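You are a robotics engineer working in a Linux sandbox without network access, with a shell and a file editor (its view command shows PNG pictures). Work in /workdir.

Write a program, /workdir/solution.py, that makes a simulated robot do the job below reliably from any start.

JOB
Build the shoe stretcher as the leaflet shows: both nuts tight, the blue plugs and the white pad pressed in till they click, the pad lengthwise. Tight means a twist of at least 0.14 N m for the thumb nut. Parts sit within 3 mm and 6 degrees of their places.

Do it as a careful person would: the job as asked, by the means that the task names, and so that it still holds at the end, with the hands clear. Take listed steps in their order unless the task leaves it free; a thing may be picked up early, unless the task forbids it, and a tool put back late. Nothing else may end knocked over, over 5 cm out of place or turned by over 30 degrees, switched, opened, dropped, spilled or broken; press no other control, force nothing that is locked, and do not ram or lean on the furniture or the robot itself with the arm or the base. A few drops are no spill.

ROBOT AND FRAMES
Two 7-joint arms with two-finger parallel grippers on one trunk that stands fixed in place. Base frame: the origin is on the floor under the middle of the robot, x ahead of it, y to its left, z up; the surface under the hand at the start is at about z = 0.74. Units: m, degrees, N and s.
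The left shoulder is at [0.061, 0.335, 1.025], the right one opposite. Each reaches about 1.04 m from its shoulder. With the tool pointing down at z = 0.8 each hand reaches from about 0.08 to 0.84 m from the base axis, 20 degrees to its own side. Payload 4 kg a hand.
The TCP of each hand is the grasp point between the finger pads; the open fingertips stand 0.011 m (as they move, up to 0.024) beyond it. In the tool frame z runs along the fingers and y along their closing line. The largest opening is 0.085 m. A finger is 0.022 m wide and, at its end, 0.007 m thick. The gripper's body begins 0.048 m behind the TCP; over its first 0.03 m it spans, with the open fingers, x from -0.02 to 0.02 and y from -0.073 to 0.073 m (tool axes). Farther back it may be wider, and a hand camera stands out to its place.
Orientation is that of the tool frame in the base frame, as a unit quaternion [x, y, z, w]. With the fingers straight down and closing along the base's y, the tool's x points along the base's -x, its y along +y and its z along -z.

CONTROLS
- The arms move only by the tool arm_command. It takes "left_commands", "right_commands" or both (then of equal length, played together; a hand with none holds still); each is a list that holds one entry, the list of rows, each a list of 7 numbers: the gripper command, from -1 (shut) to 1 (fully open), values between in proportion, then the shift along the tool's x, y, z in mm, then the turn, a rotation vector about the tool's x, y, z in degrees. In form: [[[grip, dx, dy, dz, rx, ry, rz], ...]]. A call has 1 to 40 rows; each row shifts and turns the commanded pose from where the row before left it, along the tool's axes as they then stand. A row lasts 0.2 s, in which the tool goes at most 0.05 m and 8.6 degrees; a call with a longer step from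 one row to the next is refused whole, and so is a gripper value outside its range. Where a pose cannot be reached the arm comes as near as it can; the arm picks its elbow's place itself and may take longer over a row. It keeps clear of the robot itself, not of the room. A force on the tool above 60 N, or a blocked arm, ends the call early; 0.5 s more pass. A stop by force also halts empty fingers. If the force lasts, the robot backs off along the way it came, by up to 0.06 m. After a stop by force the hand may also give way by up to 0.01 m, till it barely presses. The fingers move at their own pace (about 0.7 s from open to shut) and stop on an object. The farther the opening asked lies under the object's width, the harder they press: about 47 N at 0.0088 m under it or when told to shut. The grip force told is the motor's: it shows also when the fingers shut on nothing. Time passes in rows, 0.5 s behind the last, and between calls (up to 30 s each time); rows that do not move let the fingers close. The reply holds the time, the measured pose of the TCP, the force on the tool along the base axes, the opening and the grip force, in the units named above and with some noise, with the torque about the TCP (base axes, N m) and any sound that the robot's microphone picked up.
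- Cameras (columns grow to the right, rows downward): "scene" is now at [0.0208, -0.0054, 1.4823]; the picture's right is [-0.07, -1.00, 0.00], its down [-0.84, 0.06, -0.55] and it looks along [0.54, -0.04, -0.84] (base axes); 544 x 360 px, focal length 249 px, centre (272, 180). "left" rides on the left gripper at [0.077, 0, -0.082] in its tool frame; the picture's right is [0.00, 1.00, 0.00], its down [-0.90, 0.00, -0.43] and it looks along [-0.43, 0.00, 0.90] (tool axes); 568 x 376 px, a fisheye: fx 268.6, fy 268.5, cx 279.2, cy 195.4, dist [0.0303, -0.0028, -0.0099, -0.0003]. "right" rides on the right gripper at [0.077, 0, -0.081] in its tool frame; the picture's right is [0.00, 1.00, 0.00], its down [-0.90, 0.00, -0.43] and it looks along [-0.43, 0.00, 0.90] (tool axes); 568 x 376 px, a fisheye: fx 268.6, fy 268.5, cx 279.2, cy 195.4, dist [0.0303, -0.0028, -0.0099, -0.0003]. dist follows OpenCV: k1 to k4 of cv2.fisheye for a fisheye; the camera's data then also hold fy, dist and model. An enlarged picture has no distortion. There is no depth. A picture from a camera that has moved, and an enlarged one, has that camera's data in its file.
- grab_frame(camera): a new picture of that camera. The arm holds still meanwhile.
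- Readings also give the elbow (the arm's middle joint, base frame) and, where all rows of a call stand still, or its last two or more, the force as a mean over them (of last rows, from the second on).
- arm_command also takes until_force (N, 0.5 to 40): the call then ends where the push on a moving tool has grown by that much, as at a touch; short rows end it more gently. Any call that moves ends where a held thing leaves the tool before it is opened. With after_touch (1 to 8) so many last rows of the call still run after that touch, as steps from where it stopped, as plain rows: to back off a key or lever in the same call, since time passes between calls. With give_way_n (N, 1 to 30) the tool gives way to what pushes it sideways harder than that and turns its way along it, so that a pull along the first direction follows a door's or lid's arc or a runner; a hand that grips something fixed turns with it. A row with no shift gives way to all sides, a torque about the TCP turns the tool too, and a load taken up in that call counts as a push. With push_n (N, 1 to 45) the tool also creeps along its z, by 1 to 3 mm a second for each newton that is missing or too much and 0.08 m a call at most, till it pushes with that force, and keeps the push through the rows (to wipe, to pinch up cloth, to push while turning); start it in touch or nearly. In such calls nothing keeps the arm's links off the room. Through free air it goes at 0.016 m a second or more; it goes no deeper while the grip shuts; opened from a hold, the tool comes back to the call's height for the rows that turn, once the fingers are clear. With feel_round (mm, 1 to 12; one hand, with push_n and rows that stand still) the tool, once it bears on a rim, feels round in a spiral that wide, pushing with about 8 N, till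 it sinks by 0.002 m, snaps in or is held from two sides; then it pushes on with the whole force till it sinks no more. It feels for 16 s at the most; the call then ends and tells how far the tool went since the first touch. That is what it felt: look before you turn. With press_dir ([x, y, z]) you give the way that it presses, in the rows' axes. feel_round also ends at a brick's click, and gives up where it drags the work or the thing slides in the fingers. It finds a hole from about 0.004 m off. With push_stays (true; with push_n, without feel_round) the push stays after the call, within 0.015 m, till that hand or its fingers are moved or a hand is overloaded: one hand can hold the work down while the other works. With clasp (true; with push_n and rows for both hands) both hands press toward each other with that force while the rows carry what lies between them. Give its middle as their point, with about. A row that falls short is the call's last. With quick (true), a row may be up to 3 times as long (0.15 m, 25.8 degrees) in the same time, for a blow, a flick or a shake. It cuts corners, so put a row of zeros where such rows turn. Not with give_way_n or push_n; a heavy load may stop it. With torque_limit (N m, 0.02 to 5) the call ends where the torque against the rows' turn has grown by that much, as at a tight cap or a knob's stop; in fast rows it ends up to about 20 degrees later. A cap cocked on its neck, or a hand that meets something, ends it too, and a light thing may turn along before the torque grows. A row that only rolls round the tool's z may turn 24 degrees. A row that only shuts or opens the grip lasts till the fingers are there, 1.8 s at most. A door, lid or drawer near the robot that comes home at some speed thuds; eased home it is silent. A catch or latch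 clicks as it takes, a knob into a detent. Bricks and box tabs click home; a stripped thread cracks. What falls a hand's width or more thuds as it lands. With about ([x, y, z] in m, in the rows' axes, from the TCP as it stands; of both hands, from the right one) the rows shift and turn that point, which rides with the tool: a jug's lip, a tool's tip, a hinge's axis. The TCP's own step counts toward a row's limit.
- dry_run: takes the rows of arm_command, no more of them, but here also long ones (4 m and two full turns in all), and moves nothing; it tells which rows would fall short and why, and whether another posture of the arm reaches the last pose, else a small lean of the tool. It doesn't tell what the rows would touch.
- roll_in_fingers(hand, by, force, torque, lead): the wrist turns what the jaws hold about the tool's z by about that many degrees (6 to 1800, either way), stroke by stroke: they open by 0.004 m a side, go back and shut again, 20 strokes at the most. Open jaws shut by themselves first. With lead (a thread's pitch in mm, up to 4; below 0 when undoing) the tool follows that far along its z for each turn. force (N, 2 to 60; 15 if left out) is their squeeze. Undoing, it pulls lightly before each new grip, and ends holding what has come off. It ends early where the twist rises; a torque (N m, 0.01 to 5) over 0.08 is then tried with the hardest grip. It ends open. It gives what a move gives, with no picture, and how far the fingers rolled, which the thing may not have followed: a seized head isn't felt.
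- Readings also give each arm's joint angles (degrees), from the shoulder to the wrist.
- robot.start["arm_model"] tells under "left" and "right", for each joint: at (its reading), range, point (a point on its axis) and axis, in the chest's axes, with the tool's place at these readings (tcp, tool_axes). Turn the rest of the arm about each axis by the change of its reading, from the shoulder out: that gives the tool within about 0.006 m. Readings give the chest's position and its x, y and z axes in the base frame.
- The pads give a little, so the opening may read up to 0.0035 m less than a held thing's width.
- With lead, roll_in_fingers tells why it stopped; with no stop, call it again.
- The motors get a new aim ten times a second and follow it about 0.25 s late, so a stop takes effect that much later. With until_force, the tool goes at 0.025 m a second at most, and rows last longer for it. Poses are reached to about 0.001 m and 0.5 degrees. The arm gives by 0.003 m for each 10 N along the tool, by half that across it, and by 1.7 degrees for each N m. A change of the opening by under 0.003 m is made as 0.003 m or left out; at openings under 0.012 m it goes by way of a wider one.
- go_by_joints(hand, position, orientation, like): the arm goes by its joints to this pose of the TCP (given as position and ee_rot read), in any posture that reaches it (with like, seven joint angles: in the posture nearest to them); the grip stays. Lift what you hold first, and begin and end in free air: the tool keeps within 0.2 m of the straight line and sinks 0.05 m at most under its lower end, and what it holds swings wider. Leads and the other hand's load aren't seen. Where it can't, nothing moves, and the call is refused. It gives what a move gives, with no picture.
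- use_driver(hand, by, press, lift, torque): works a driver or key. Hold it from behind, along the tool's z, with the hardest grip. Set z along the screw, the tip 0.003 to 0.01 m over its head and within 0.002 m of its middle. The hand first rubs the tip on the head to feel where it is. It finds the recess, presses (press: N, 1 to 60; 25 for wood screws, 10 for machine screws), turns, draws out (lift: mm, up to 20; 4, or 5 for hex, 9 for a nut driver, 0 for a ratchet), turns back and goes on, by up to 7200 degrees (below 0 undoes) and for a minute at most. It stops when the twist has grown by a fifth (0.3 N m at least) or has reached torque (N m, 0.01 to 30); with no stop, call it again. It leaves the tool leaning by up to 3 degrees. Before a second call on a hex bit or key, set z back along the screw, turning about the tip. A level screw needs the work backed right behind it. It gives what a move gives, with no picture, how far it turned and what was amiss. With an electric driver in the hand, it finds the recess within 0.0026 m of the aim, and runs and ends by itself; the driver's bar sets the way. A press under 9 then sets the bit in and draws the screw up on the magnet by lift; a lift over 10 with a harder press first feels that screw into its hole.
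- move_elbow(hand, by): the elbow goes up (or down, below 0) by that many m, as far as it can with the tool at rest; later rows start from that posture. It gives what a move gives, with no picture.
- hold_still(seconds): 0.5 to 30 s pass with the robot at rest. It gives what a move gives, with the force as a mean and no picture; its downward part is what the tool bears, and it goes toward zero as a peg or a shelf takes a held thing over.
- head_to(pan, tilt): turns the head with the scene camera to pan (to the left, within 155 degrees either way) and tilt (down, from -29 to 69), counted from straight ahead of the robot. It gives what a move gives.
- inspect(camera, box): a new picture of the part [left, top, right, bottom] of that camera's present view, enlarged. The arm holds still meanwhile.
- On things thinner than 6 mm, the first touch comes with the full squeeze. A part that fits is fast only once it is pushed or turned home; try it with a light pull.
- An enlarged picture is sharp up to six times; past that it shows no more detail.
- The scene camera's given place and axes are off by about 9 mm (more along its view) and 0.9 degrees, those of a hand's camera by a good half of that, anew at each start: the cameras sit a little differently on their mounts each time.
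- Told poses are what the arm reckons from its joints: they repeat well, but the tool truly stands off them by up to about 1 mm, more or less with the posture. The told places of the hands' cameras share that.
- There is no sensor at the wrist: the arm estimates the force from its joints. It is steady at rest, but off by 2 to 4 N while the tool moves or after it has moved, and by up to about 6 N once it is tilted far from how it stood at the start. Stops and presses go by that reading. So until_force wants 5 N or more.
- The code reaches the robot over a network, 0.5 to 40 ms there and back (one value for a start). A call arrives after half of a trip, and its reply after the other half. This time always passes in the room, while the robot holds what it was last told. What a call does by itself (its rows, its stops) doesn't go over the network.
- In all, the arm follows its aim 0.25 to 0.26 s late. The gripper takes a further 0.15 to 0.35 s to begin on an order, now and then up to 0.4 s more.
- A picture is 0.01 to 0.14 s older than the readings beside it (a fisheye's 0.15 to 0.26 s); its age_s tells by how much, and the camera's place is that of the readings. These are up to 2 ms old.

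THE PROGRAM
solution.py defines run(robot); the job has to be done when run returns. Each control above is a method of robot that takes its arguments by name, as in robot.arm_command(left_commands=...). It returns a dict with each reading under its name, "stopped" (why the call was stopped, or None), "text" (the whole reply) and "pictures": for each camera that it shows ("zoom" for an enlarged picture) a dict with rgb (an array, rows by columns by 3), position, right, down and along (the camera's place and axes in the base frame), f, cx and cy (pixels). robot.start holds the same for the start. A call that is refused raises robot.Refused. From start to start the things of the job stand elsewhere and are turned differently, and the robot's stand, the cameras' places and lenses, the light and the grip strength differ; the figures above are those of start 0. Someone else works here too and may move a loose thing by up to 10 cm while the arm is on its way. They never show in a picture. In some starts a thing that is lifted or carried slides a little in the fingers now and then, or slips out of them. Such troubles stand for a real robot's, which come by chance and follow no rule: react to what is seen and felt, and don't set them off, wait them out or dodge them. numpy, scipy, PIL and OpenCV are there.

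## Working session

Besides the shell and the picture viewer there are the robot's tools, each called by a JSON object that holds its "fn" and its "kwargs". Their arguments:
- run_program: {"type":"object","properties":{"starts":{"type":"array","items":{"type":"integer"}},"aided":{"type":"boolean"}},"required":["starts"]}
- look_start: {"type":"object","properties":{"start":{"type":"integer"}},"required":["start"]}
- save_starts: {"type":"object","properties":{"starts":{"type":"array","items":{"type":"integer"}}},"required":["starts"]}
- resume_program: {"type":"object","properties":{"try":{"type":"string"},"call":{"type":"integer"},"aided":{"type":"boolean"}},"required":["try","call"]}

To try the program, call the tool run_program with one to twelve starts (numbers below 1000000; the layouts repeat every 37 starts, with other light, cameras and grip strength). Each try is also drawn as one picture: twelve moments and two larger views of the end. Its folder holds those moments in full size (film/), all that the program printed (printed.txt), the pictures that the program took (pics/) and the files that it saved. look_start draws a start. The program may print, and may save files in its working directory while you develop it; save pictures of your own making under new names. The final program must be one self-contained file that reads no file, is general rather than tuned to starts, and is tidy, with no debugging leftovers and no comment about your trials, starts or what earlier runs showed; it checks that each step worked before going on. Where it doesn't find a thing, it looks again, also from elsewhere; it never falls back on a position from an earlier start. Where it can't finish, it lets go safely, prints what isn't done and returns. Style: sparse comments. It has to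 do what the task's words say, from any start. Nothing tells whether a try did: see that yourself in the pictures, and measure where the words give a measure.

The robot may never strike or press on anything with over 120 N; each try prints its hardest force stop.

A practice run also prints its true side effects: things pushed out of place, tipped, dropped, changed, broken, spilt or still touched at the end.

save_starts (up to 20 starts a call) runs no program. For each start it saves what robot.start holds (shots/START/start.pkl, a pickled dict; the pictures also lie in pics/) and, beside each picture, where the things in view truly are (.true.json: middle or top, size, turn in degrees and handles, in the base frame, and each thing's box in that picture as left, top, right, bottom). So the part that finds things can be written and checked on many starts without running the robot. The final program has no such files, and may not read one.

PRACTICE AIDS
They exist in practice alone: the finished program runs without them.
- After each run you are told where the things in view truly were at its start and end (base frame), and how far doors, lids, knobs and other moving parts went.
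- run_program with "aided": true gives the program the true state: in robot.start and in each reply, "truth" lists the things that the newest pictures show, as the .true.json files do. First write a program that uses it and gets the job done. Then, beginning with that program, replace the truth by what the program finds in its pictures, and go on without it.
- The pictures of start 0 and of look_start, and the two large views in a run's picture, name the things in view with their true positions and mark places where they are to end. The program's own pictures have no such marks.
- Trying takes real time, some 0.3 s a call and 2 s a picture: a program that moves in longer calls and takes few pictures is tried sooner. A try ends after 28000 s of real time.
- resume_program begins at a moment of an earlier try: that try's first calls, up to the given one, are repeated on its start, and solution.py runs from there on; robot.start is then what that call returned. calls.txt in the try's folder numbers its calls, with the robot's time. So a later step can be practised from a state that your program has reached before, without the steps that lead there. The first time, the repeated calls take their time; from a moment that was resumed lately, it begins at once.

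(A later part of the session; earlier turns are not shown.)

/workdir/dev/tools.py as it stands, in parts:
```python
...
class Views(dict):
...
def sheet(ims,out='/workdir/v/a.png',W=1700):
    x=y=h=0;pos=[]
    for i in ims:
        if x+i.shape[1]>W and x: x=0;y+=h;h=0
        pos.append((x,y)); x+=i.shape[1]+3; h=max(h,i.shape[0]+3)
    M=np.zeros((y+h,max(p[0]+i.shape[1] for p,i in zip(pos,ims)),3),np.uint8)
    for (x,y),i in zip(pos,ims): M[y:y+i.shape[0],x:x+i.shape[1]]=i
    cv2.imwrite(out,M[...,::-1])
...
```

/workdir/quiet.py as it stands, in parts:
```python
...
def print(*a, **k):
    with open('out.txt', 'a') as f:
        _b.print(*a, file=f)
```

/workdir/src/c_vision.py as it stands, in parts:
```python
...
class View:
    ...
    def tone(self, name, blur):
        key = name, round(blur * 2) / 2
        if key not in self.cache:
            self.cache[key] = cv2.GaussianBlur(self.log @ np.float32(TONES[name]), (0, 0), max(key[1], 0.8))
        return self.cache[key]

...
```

{"fn": "run_program", "kwargs": {"starts": [1,2,4,5,6,7,11,13,14,16], "aided": true}}

```text
start 1: the program ran to its end; ended at 81 s after 46 calls; force stops 0; side effects: none; picture: runs/011_start1/film.png
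truly, at the start (base frame, m): stretcher bar middle [0.455, -0.162, 0.771], turned 78.0 degrees; stretcher spindle middle [0.666, 0.15, 0.76], turned -90.0 degrees; left toe half middle [0.697, -0.171, 0.757], turned -83.0 degrees; right toe half middle [0.597, -0.192, 0.757], turned -95.0 degrees; heel block middle [0.763, 0.142, 0.763], turned -1.0 degrees; link plate middle [0.79, 0.328, 0.742], turned 4.0 degrees; spacer ring middle [0.502, 0.269, 0.744], turned -92.0 degrees; spacer ring middle [0.636, 0.587, 0.744], turned 27.0 degrees; thumb nut middle [0.464, 0.45, 0.746], turned 155.0 degrees; thumb nut middle [0.711, 0.251, 0.746], turned -159.0 degrees; pressure plug middle [0.568, -0.023, 0.748], turned -135.0 degrees; pressure plug middle [0.89, -0.306, 0.748], turned -43.0 degrees; pressure plug middle [0.818, -0.31, 0.748], turned 57.0 degrees; instep pad middle [0.774, -0.167, 0.752], turned -53.0 degrees
truly, at the end (base frame, m): stretcher bar middle [0.455, -0.163, 0.771], turned 78.0 degrees; stretcher spindle middle [0.666, 0.15, 0.76], turned -90.0 degrees; left toe half middle [0.697, -0.171, 0.757], turned -83.0 degrees; right toe half middle [0.597, -0.192, 0.757], turned -95.0 degrees; heel block middle [0.763, 0.142, 0.763], turned -1.0 degrees; link plate middle [0.79, 0.328, 0.742], turned 4.0 degrees; spacer ring middle [0.502, 0.269, 0.744], turned -92.0 degrees; spacer ring middle [0.636, 0.587, 0.744], turned 27.0 degrees; thumb nut middle [0.464, 0.45, 0.746], turned 155.0 degrees; thumb nut middle [0.711, 0.251, 0.746], turned -159.0 degrees; pressure plug middle [0.568, -0.023, 0.748], turned -135.0 degrees; pressure plug middle [0.89, -0.306, 0.748], turned -43.0 degrees; pressure plug middle [0.818, -0.31, 0.748], turned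 57.0 degrees; instep pad middle [0.774, -0.167, 0.752], turned -53.0 degrees

start 2: the program ran to its end; ended at 79 s after 46 calls; force stops 0; side effects: none; picture: runs/011_start2/film.png
truly, at the start (base frame, m): stretcher bar middle [0.46, 0.119, 0.771], turned -39.0 degrees; stretcher spindle middle [0.666, 0.05, 0.76], turned -90.0 degrees; left toe half middle [0.796, -0.205, 0.757], turned -94.0 degrees; right toe half middle [0.653, -0.268, 0.757], turned -90.0 degrees; heel block middle [0.827, 0.31, 0.763], turned -41.0 degrees; link plate middle [0.648, 0.287, 0.742], turned -25.0 degrees; spacer ring middle [0.724, 0.119, 0.744], turned 170.0 degrees; spacer ring middle [0.519, 0.374, 0.744], turned 177.0 degrees; thumb nut middle [0.722, 0.075, 0.746], turned -50.0 degrees; thumb nut middle [0.819, 0.211, 0.746], turned -39.0 degrees; pressure plug middle [0.59, -0.519, 0.748], turned 123.0 degrees; pressure plug middle [0.378, -0.189, 0.748], turned 102.0 degrees; pressure plug middle [0.42, -0.332, 0.748], turned 86.0 degrees; instep pad middle [0.574, -0.287, 0.752], turned -140.0 degrees
truly, at the end (base frame, m): stretcher bar middle [0.461, 0.119, 0.771], turned -39.0 degrees; stretcher spindle middle [0.666, 0.05, 0.76], turned -90.0 degrees; left toe half middle [0.796, -0.205, 0.757], turned -94.0 degrees; right toe half middle [0.653, -0.268, 0.757], turned -90.0 degrees; heel block middle [0.827, 0.31, 0.763], turned -41.0 degrees; link plate middle [0.648, 0.287, 0.742], turned -25.0 degrees; spacer ring middle [0.724, 0.119, 0.744], turned 170.0 degrees; spacer ring middle [0.519, 0.374, 0.744], turned 177.0 degrees; thumb nut middle [0.722, 0.075, 0.746], turned -50.0 degrees; thumb nut middle [0.819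, 0.211, 0.746], turned -39.0 degrees; pressure plug middle [0.59, -0.519, 0.748], turned 123.0 degrees; pressure plug middle [0.378, -0.189, 0.748], turned 102.0 degrees; pressure plug middle [0.42, -0.332, 0.748], turned 86.0 degrees; instep pad middle [0.574, -0.287, 0.752], turned -140.0 degrees

start 4: the program ran to its end; ended at 83 s after 46 calls; force stops 0; side effects: none; picture: runs/011_start4/film.png
truly, at the start (base frame, m): stretcher bar middle [0.406, 0.012, 0.771], turned -170.0 degrees; stretcher spindle middle [0.616, 0.05, 0.76], turned -90.0 degrees; left toe half middle [0.68, -0.276, 0.757], turned -90.0 degrees; right toe half middle [0.609, -0.225, 0.757], turned -77.0 degrees; heel block middle [0.714, 0.069, 0.763], turned -2.0 degrees; link plate middle [0.813, 0.195, 0.742], turned 22.0 degrees; spacer ring middle [0.695, 0.15, 0.744], turned 145.0 degrees; spacer ring middle [0.738, 0.178, 0.744], turned -15.0 degrees; thumb nut middle [0.436, 0.315, 0.746], turned -68.0 degrees; thumb nut middle [0.589, 0.333, 0.746], turned 100.0 degrees; pressure plug middle [0.832, -0.426, 0.748], turned -37.0 degrees; pressure plug middle [0.422, -0.171, 0.748], turned -119.0 degrees; pressure plug middle [0.767, -0.333, 0.748], turned -72.0 degrees; instep pad middle [0.705, -0.12, 0.752], turned -75.0 degrees
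truly, at the end (base frame, m): stretcher bar middle [0.406, 0.012, 0.771], turned -170.0 degrees; stretcher spindle middle [0.616, 0.05, 0.76], turned -90.0 degrees; left toe half middle [0.68, -0.276, 0.757], turned -90.0 degrees; right toe half middle [0.609, -0.225, 0.757], turned -77.0 degrees; heel block middle [0.714, 0.069, 0.763], turned -2.0 degrees; link plate middle [0.813, 0.195, 0.742], turned 22.0 degrees; spacer ring middle [0.695, 0.15, 0.744], turned 145.0 degrees; spacer ring middle [0.738, 0.178, 0.744], turned -15.0 degrees; thumb nut middle [0.436, 0.315, 0.746], turned -68.0 degrees; thumb nut middle [0.589, 0.333, 0.746], turned 100.0 degrees; pressure plug middle [0.832, -0.426, 0.748], turned -37.0 degrees; pressure plug middle [0.422, -0.171, 0.748], turned -119.0 degrees; pressure plug middle [0.767, -0.333, 0.748], turned -72.0 degrees; instep pad middle [0.705, -0.12, 0.752], turned -75.0 degrees

start 5: the program ran to its end; ended at 81 s after 46 calls; force stops 0; side effects: none; picture: runs/011_start5/film.png
truly, at the start (base frame, m): stretcher bar middle [0.452, -0.031, 0.771], turned -125.0 degrees; stretcher spindle middle [0.666, 0.0, 0.76], turned -90.0 degrees; left toe half middle [0.73, -0.326, 0.757], turned -90.0 degrees; right toe half middle [0.627, -0.294, 0.757], turned -60.0 degrees; heel block middle [0.519, 0.394, 0.763], turned 120.0 degrees; link plate middle [0.725, 0.252, 0.752], turned -31.0 degrees; spacer ring middle [0.779, 0.192, 0.744], turned -25.0 degrees; spacer ring middle [0.597, 0.458, 0.744], turned 131.0 degrees; thumb nut middle [0.737, 0.358, 0.746], turned 80.0 degrees; thumb nut middle [0.912, 0.199, 0.746], turned 180.0 degrees; pressure plug middle [0.529, -0.472, 0.748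], turned -98.0 degrees; pressure plug middle [0.345, -0.323, 0.748], turned 119.0 degrees; pressure plug middle [0.625, -0.037, 0.748], turned 63.0 degrees; instep pad middle [0.835, -0.427, 0.752], turned -85.0 degrees
truly, at the end (base frame, m): stretcher bar middle [0.452, -0.032, 0.771], turned -125.0 degrees; stretcher spindle middle [0.666, 0.0, 0.76], turned -90.0 degrees; left toe half middle [0.73, -0.326, 0.757], turned -90.0 degrees; right toe half middle [0.627, -0.294, 0.757], turned -60.0 degrees; heel block middle [0.519, 0.394, 0.763], turned 120.0 degrees; link plate middle [0.725, 0.252, 0.752], turned -31.0 degrees; spacer ring middle [0.779, 0.192, 0.744], turned -25.0 degrees; spacer ring middle [0.597, 0.458, 0.744], turned 131.0 degrees; thumb nut middle [0.737, 0.358, 0.746], turned 80.0 degrees; thumb nut middle [0.912, 0.199, 0.746], turned 180.0 degrees; pressure plug middle [0.529, -0.472, 0.748], turned -98.0 degrees; pressure plug middle [0.345, -0.323, 0.748], turned 119.0 degrees; pressure plug middle [0.625, -0.037, 0.748], turned 63.0 degrees; instep pad middle [0.835, -0.427, 0.752], turned -85.0 degrees

start 6: the program ran to its end; ended at 81 s after 46 calls; force stops 0; side effects: none; picture: runs/011_start6/film.png
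truly, at the start (base frame, m): stretcher bar middle [0.498, -0.04, 0.771], turned -131.0 degrees; stretcher spindle middle [0.666, 0.051, 0.76], turned -90.0 degrees; left toe half middle [0.77, -0.227, 0.757], turned -55.0 degrees; right toe half middle [0.66, -0.289, 0.757], turned -83.0 degrees; heel block middle [0.739, 0.106, 0.763], turned 145.0 degrees; link plate middle [0.628, 0.302, 0.742], turned -13.0 degrees; spacer ring middle [0.553, 0.166, 0.744], turned 117.0 degrees; spacer ring middle [0.589, 0.398, 0.744], turned 97.0 degrees; thumb nut middle [0.612, 0.156, 0.746], turned 2.0 degrees; thumb nut middle [0.728, 0.23, 0.746], turned 66.0 degrees; pressure plug middle [0.703, -0.503, 0.748], turned -119.0 degrees; pressure plug middle [0.46, -0.199, 0.748], turned -50.0 degrees; pressure plug middle [0.569, -0.267, 0.748], turned -179.0 degrees; instep pad middle [0.582, -0.243, 0.752], turned 12.0 degrees
truly, at the end (base frame, m): stretcher bar middle [0.498, -0.039, 0.771], turned -131.0 degrees; stretcher spindle middle [0.666, 0.051, 0.76], turned -90.0 degrees; left toe half middle [0.77, -0.227, 0.757], turned -55.0 degrees; right toe half middle [0.66, -0.289, 0.757], turned -83.0 degrees; heel block middle [0.739, 0.106, 0.763], turned 145.0 degrees; link plate middle [0.628, 0.302, 0.742], turned -13.0 degrees; spacer ring middle [0.553, 0.166, 0.744], turned 117.0 degrees; spacer ring middle [0.589, 0.398, 0.744], turned 97.0 degrees; thumb nut middle [0.612, 0.156, 0.746], turned 2.0 degrees; thumb nut middle [0.728, 0.23, 0.746], turned 66.0 degrees; pressure plug middle [0.703, -0.503, 0.748], turned -119.0 degrees; pressure plug middle [0.46, -0.199, 0.748], turned -50.0 degrees; pressure plug middle [0.569, -0.267, 0.748], turned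 -179.0 degrees; instep pad middle [0.582, -0.243, 0.752], turned 12.0 degrees

start 7: the program ran to its end; ended at 75 s after 46 calls; force stops 0; side effects: none; picture: runs/011_start7/film.png
truly, at the start (base frame, m): stretcher bar middle [0.454, 0.02, 0.771], turned 124.0 degrees; stretcher spindle middle [0.616, 0.0, 0.76], turned -90.0 degrees; left toe half middle [0.729, -0.331, 0.757], turned -72.0 degrees; right toe half middle [0.611, -0.296, 0.757], turned -98.0 degrees; heel block middle [0.524, 0.275, 0.763], turned -11.0 degrees; link plate middle [0.773, 0.237, 0.742], turned -21.0 degrees; spacer ring middle [0.851, 0.256, 0.744], turned 57.0 degrees; spacer ring middle [0.773, 0.34, 0.744], turned 102.0 degrees; thumb nut middle [0.654, 0.438, 0.746], turned -31.0 degrees; thumb nut middle [0.687, 0.007, 0.746], turned 33.0 degrees; pressure plug middle [0.459, -0.333, 0.748], turned -166.0 degrees; pressure plug middle [0.398, -0.277, 0.748], turned -59.0 degrees; pressure plug middle [0.432, -0.504, 0.748], turned -111.0 degrees; instep pad middle [0.719, -0.107, 0.752], turned -166.0 degrees
truly, at the end (base frame, m): stretcher bar middle [0.445, 0.029, 0.771], turned 138.0 degrees; stretcher spindle middle [0.616, 0.0, 0.76], turned -90.0 degrees; left toe half middle [0.729, -0.331, 0.757], turned -72.0 degrees; right toe half middle [0.611, -0.296, 0.757], turned -98.0 degrees; heel block middle [0.524, 0.275, 0.763], turned -11.0 degrees; link plate middle [0.773, 0.237, 0.742], turned -21.0 degrees; spacer ring middle [0.851, 0.256, 0.744], turned 57.0 degrees; spacer ring middle [0.773, 0.34, 0.744], turned 102.0 degrees; thumb nut middle [0.654, 0.438, 0.746], turned -31.0 degrees; thumb nut middle [0.687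, 0.007, 0.746], turned 33.0 degrees; pressure plug middle [0.459, -0.333, 0.748], turned -166.0 degrees; pressure plug middle [0.398, -0.277, 0.748], turned -59.0 degrees; pressure plug middle [0.432, -0.504, 0.748], turned -111.0 degrees; instep pad middle [0.719, -0.107, 0.752], turned -166.0 degrees

start 11: the program ran to its end; ended at 80 s after 46 calls; force stops 0; side effects: none; picture: runs/011_start11/film.png
truly, at the start (base frame, m): stretcher bar middle [0.336, -0.1, 0.771], turned 85.0 degrees; stretcher spindle middle [0.616, 0.1, 0.76], turned -90.0 degrees; left toe half middle [0.707, -0.181, 0.757], turned -75.0 degrees; right toe half middle [0.518, -0.129, 0.757], turned -70.0 degrees; heel block middle [0.581, 0.391, 0.763], turned 176.0 degrees; link plate middle [0.764, 0.335, 0.742], turned -32.0 degrees; spacer ring middle [0.762, 0.273, 0.744], turned 178.0 degrees; spacer ring middle [0.53, 0.084, 0.744], turned -1.0 degrees; thumb nut middle [0.666, 0.423, 0.746], turned -169.0 degrees; thumb nut middle [0.384, 0.263, 0.746], turned -61.0 degrees; pressure plug middle [0.611, -0.212, 0.748], turned -111.0 degrees; pressure plug middle [0.565, -0.431, 0.748], turned -111.0 degrees; pressure plug middle [0.486, -0.289, 0.748], turned 147.0 degrees; instep pad middle [0.698, -0.431, 0.752], turned -12.0 degrees
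truly, at the end (base frame, m): stretcher bar middle [0.336, -0.101, 0.771], turned 85.0 degrees; stretcher spindle middle [0.616, 0.1, 0.76], turned -90.0 degrees; left toe half middle [0.707, -0.181, 0.757], turned -75.0 degrees; right toe half middle [0.518, -0.129, 0.757], turned -70.0 degrees; heel block middle [0.581, 0.391, 0.763], turned 176.0 degrees; link plate middle [0.764, 0.335, 0.742], turned -32.0 degrees; spacer ring middle [0.762, 0.273, 0.744], turned 178.0 degrees; spacer ring middle [0.53, 0.084, 0.744], turned -1.0 degrees; thumb nut middle [0.666, 0.423, 0.746], turned -169.0 degrees; thumb nut middle [0.384, 0.263, 0.746], turned -61.0 degrees; pressure plug middle [0.611, -0.212, 0.748], turned -111.0 degrees; pressure plug middle [0.565, -0.431, 0.748], turned -111.0 degrees; pressure plug middle [0.486, -0.289, 0.748], turned 147.0 degrees; instep pad middle [0.698, -0.431, 0.752], turned -12.0 degrees

start 13: the program ran to its end; ended at 80 s after 46 calls; force stops 0; side effects: none; picture: runs/011_start13/film.png
truly, at the start (base frame, m): stretcher bar middle [0.516, 0.035, 0.771], turned 88.0 degrees; stretcher spindle middle [0.616, 0.151, 0.76], turned -90.0 degrees; left toe half middle [0.659, -0.178, 0.757], turned -102.0 degrees; right toe half middle [0.527, -0.209, 0.757], turned -126.0 degrees; heel block middle [0.813, 0.324, 0.763], turned -65.0 degrees; link plate middle [0.627, 0.444, 0.742], turned 28.0 degrees; spacer ring middle [0.748, 0.326, 0.744], turned -150.0 degrees; spacer ring middle [0.657, 0.652, 0.744], turned 169.0 degrees; thumb nut middle [0.707, 0.17, 0.746], turned -104.0 degrees; thumb nut middle [0.348, 0.217, 0.746], turned 43.0 degrees; pressure plug middle [0.733, -0.283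, 0.748], turned 28.0 degrees; pressure plug middle [0.308, -0.051, 0.748], turned -100.0 degrees; pressure plug middle [0.534, -0.378, 0.748], turned -167.0 degrees; instep pad middle [0.791, -0.243, 0.752], turned -145.0 degrees; leaflet middle [0.88, 0.02, 0.873], turned -100.0 degrees
truly, at the end (base frame, m): stretcher bar middle [0.516, 0.035, 0.771], turned 87.0 degrees; stretcher spindle middle [0.616, 0.151, 0.76], turned -90.0 degrees; left toe half middle [0.659, -0.178, 0.757], turned -102.0 degrees; right toe half middle [0.527, -0.209, 0.757], turned -126.0 degrees; heel block middle [0.813, 0.324, 0.763], turned -65.0 degrees; link plate middle [0.627, 0.444, 0.742], turned 28.0 degrees; spacer ring middle [0.748, 0.326, 0.744], turned -150.0 degrees; spacer ring middle [0.657, 0.652, 0.744], turned 169.0 degrees; thumb nut middle [0.707, 0.17, 0.746], turned -104.0 degrees; thumb nut middle [0.348, 0.217, 0.746], turned 43.0 degrees; pressure plug middle [0.733, -0.283, 0.748], turned 28.0 degrees; pressure plug middle [0.308, -0.051, 0.748], turned -100.0 degrees; pressure plug middle [0.534, -0.378, 0.748], turned -167.0 degrees; instep pad middle [0.791, -0.243, 0.752], turned -145.0 degrees

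start 14: the program ran to its end; ended at 57 s after 35 calls; force stops 0; side effects: none; picture: runs/011_start14/film.png
truly, at the start (base frame, m): stretcher bar middle [0.785, -0.004, 0.771], turned -99.0 degrees; stretcher spindle middle [0.616, -0.05, 0.76], turned -90.0 degrees; left toe half middle [0.736, -0.288, 0.757], turned -71.0 degrees; right toe half middle [0.59, -0.363, 0.757], turned -79.0 degrees; heel block middle [0.448, 0.301, 0.763], turned 149.0 degrees; link plate middle [0.577, 0.185, 0.742], turned -14.0 degrees; spacer ring middle [0.551, -0.049, 0.744], turned 116.0 degrees; spacer ring middle [0.523, 0.291, 0.744], turned 80.0 degrees; thumb nut middle [0.701, 0.127, 0.746], turned 77.0 degrees; thumb nut middle [0.677, 0.319, 0.746], turned 170.0 degrees; pressure plug middle [0.444, -0.399, 0.748], turned 174.0 degrees; pressure plug middle [0.704, -0.597, 0.748], turned 14.0 degrees; pressure plug middle [0.56, -0.208, 0.748], turned 178.0 degrees; instep pad middle [0.764, -0.617, 0.752], turned -60.0 degrees
truly, at the end (base frame, m): stretcher bar middle [0.785, -0.004, 0.771], turned -99.0 degrees; stretcher spindle middle [0.616, -0.05, 0.76], turned -90.0 degrees; left toe half middle [0.736, -0.288, 0.757], turned -71.0 degrees; right toe half middle [0.59, -0.363, 0.757], turned -79.0 degrees; heel block middle [0.448, 0.301, 0.763], turned 149.0 degrees; link plate middle [0.577, 0.185, 0.742], turned -14.0 degrees; spacer ring middle [0.551, -0.049, 0.744], turned 116.0 degrees; spacer ring middle [0.523, 0.291, 0.744], turned 80.0 degrees; thumb nut middle [0.701, 0.127, 0.746], turned 77.0 degrees; thumb nut middle [0.677, 0.319, 0.746], turned 170.0 degrees; pressure plug middle [0.444, -0.399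, 0.748], turned 174.0 degrees; pressure plug middle [0.704, -0.597, 0.748], turned 14.0 degrees; pressure plug middle [0.56, -0.208, 0.748], turned 178.0 degrees; instep pad middle [0.764, -0.617, 0.752], turned -60.0 degrees

start 16: the program ran to its end; ended at 80 s after 46 calls; force stops 0; side effects: none; picture: runs/011_start16/film.png
truly, at the start (base frame, m): stretcher bar middle [0.585, 0.02, 0.771], turned -120.0 degrees; stretcher spindle middle [0.716, 0.05, 0.76], turned -90.0 degrees; left toe half middle [0.781, -0.28, 0.757], turned -90.0 degrees; right toe half middle [0.701, -0.245, 0.757], turned -90.0 degrees; heel block middle [0.63, 0.422, 0.763], turned 124.0 degrees; link plate middle [0.852, 0.261, 0.742], turned -29.0 degrees; spacer ring middle [0.742, 0.422, 0.744], turned 162.0 degrees; spacer ring middle [0.829, 0.146, 0.744], turned -126.0 degrees; thumb nut middle [0.774, 0.47, 0.746], turned -85.0 degrees; thumb nut middle [0.634, 0.308, 0.746], turned -42.0 degrees; pressure plug middle [0.545, -0.273, 0.748], turned 90.0 degrees; pressure plug middle [0.846, -0.378, 0.748], turned -73.0 degrees; pressure plug middle [0.552, -0.233, 0.748], turned 87.0 degrees; instep pad middle [0.6, -0.501, 0.752], turned 173.0 degrees
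truly, at the end (base frame, m): stretcher bar middle [0.586, 0.021, 0.771], turned -120.0 degrees; stretcher spindle middle [0.716, 0.05, 0.76], turned -90.0 degrees; left toe half middle [0.781, -0.28, 0.757], turned -90.0 degrees; right toe half middle [0.701, -0.245, 0.757], turned -90.0 degrees; heel block middle [0.63, 0.422, 0.763], turned 124.0 degrees; link plate middle [0.852, 0.261, 0.742], turned -29.0 degrees; spacer ring middle [0.742, 0.422, 0.744], turned 162.0 degrees; spacer ring middle [0.829, 0.146, 0.744], turned -126.0 degrees; thumb nut middle [0.774, 0.47, 0.746], turned -85.0 degrees; thumb nut middle [0.634, 0.308, 0.746], turned -42.0 degrees; pressure plug middle [0.545, -0.273, 0.748], turned 90.0 degrees; pressure plug middle [0.846, -0.378, 0.748], turned -73.0 degrees; pressure plug middle [0.552, -0.233, 0.748], turned 87.0 degrees; instep pad middle [0.6, -0.501, 0.752], turned 173.0 degrees
```

```bash
cd /workdir; for s in 7 13 2; do grep -E '^(shut|up|carried|set)' runs/011_start$s/out.txt | cut -c1-150; done; grep -c True runs/011*/out.txt | tr '\n' ' '; cat > /tmp/a.py <<'E'
exec(open('/workdir/dev/tools.py').read())
V=Views('runs/011_start6')
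ims=[cv2.resize(V[n].rgb,(420,420),interpolation=cv2.INTER_AREA) for n in (4,5,12,11,7,6,13,14)]
V=Views('runs/011_start7'); ims+=[cv2.resize(V[n].rgb,(420,420),interpolation=cv2.INTER_AREA) for n in (15,16)]
V=Views('runs/011_start13'); ims+=[cv2.resize(V[n].rgb,(420,420),interpolation=cv2.INTER_AREA) for n in (15,16)]
sheet(ims)
E
python3 /tmp/a.py
```

```text
shut [417.4  73.5 779.8] 53.900000000000006 43.4 [-1.  0.  1.] [-0.1  -0.17  0.03] []
up [417.9  73.6 824.6] 53.900000000000006 43.5 [-0.1  0.2 -5.1] [-0.05  0.   -0.07] []
carried [418.3  73.3 825.2] 44.0 0.1 [-1.5 -1.5 -0.6] [ 0.12 -0.23  0.03] ['stopped in row 5 (left hand): the held thing left the tool; the commanded 
set [418.4  73.4 818.3] 44.0 0.2 [-1.  -0.1  2.1] [-0.04 -0.17 -0.07] ["stopped in row 5 (left hand): the force on the tool changed by as much as was 
shut [518.3  99.5 780.3] 54.0 35.8 [-0.7 -0.2  2.1] [-0.14  0.16  0.01] []
up [518.3  99.8 824.9] 54.0 35.6 [ 0.7 -0.5 -3.4] [ 0.05  0.4  -0.13] []
carried [518.7  99.5 825.3] 54.0 35.6 [-0.5 -1.3 -2.7] [ 0.17  0.11 -0.25] []
set [518.4  99.  780.4] 54.0 35.7 [ 0.5 -0.5 -1.8] [ 0.27  0.37 -0.12] ["stopped in row 17 (left hand): the force on the tool changed by as much as wa
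shut [510.   78.  779.7] 54.0 43.0 [ 0.7 -0.8  0.7] [0.17 0.07 0.15] []
up [509.9  78.1 824.9] 54.0 43.1 [ 0.7 -0.9 -2.7] [0.06 0.07 0.14] []
carried [510.8  77.8 824.2] 54.0 43.2 [ 0.6 -0.2 -2.2] [0.04 0.14 0.25] []
set [511.   77.6 779.9] 54.0 43.0 [-0.7  0.   5.5] [ 0.27 -0.09  0.23] []
runs/011_start1/out.txt:2 runs/011_start11/out.txt:2 runs/011_start13/out.txt:2 runs/011_start14/out.txt:2 runs/011_start16/out.txt:2 runs/011_start2/out.txt:2 runs/011_start4/out.txt:2 runs/011_start5/out.txt:2 runs/011_start6/out.txt:2 runs/011_start7/out.txt:2 
```

View /workdir/v/a.png

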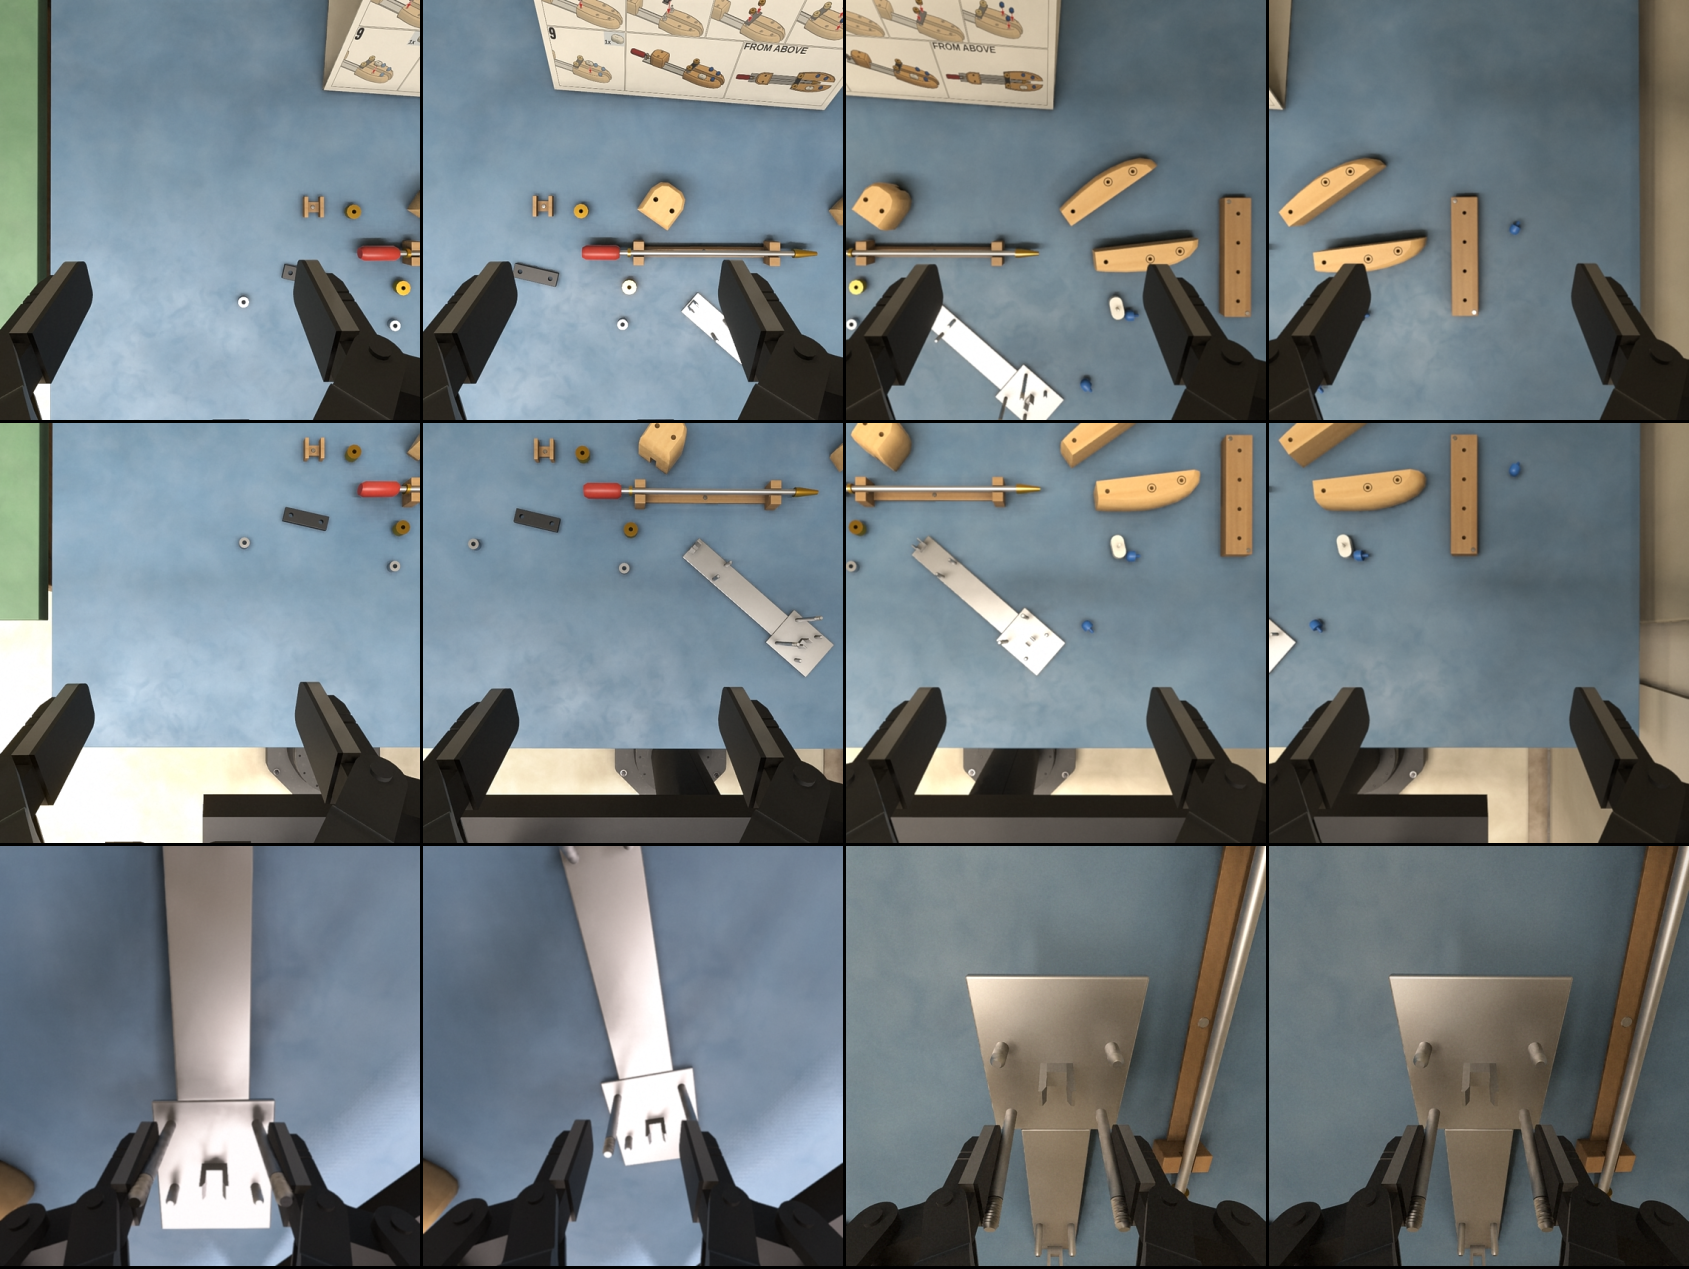

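```bash
cd /workdir; cat > /tmp/a.py <<'E'
exec(open('/workdir/dev/tools.py').read())
ims=[]
for s,n in ((1,12),(2,6),(4,5),(5,13),(7,13),(11,13),(13,6),(14,12),(16,12),(7,7)):
    v=Views(f'runs/011_start{s}')[n]
    w=v.tone('warm',1); b=v.tone('blue',1); l=v.tone('light',1)
    t=(w<np.percentile(w,50))
    w0,b0,l0=[np.median(a[t]) for a in (w,b,l)]
    print(s,np.round([w0,b0,l0],2),np.round(np.exp(np.median(v.log[t],0))-12))
    m=np.zeros_like(v.rgb); m[w-w0>0.15]=(70,70,70); m[w-w0>0.25]=(150,150,150); m[w-w0>0.35]=255; m[w-w0>0.85]=(255,160,0); m[b-b0>0.2]=(0,0,150); m[b-b0>0.35]=(0,160,255)
    ims+=[cv2.resize(a,(400,400),interpolation=cv2.INTER_AREA)[:300] for a in (v.rgb,m)]
sheet(ims)
E
python3 /tmp/a.py
```

```text
1 [-0.19  0.21  4.8 ] [ 97. 113. 120.]
2 [-0.35  0.41  4.81] [ 91. 111. 133.]
4 [-0.19  0.21  4.85] [102. 120. 127.]
5 [-0.23  0.27  4.75] [ 89. 105. 116.]
7 [-0.27  0.32  4.88] [102. 120. 138.]
11 [-0.36  0.42  4.85] [ 93. 118. 140.]
13 [-0.16  0.17  4.78] [ 97. 110. 116.]
14 [-0.33  0.39  4.91] [102. 124. 147.]
16 [-0.22  0.25  4.74] [ 89. 106. 114.]
7 [-0.26  0.3   5.08] [129. 149. 171.]
```

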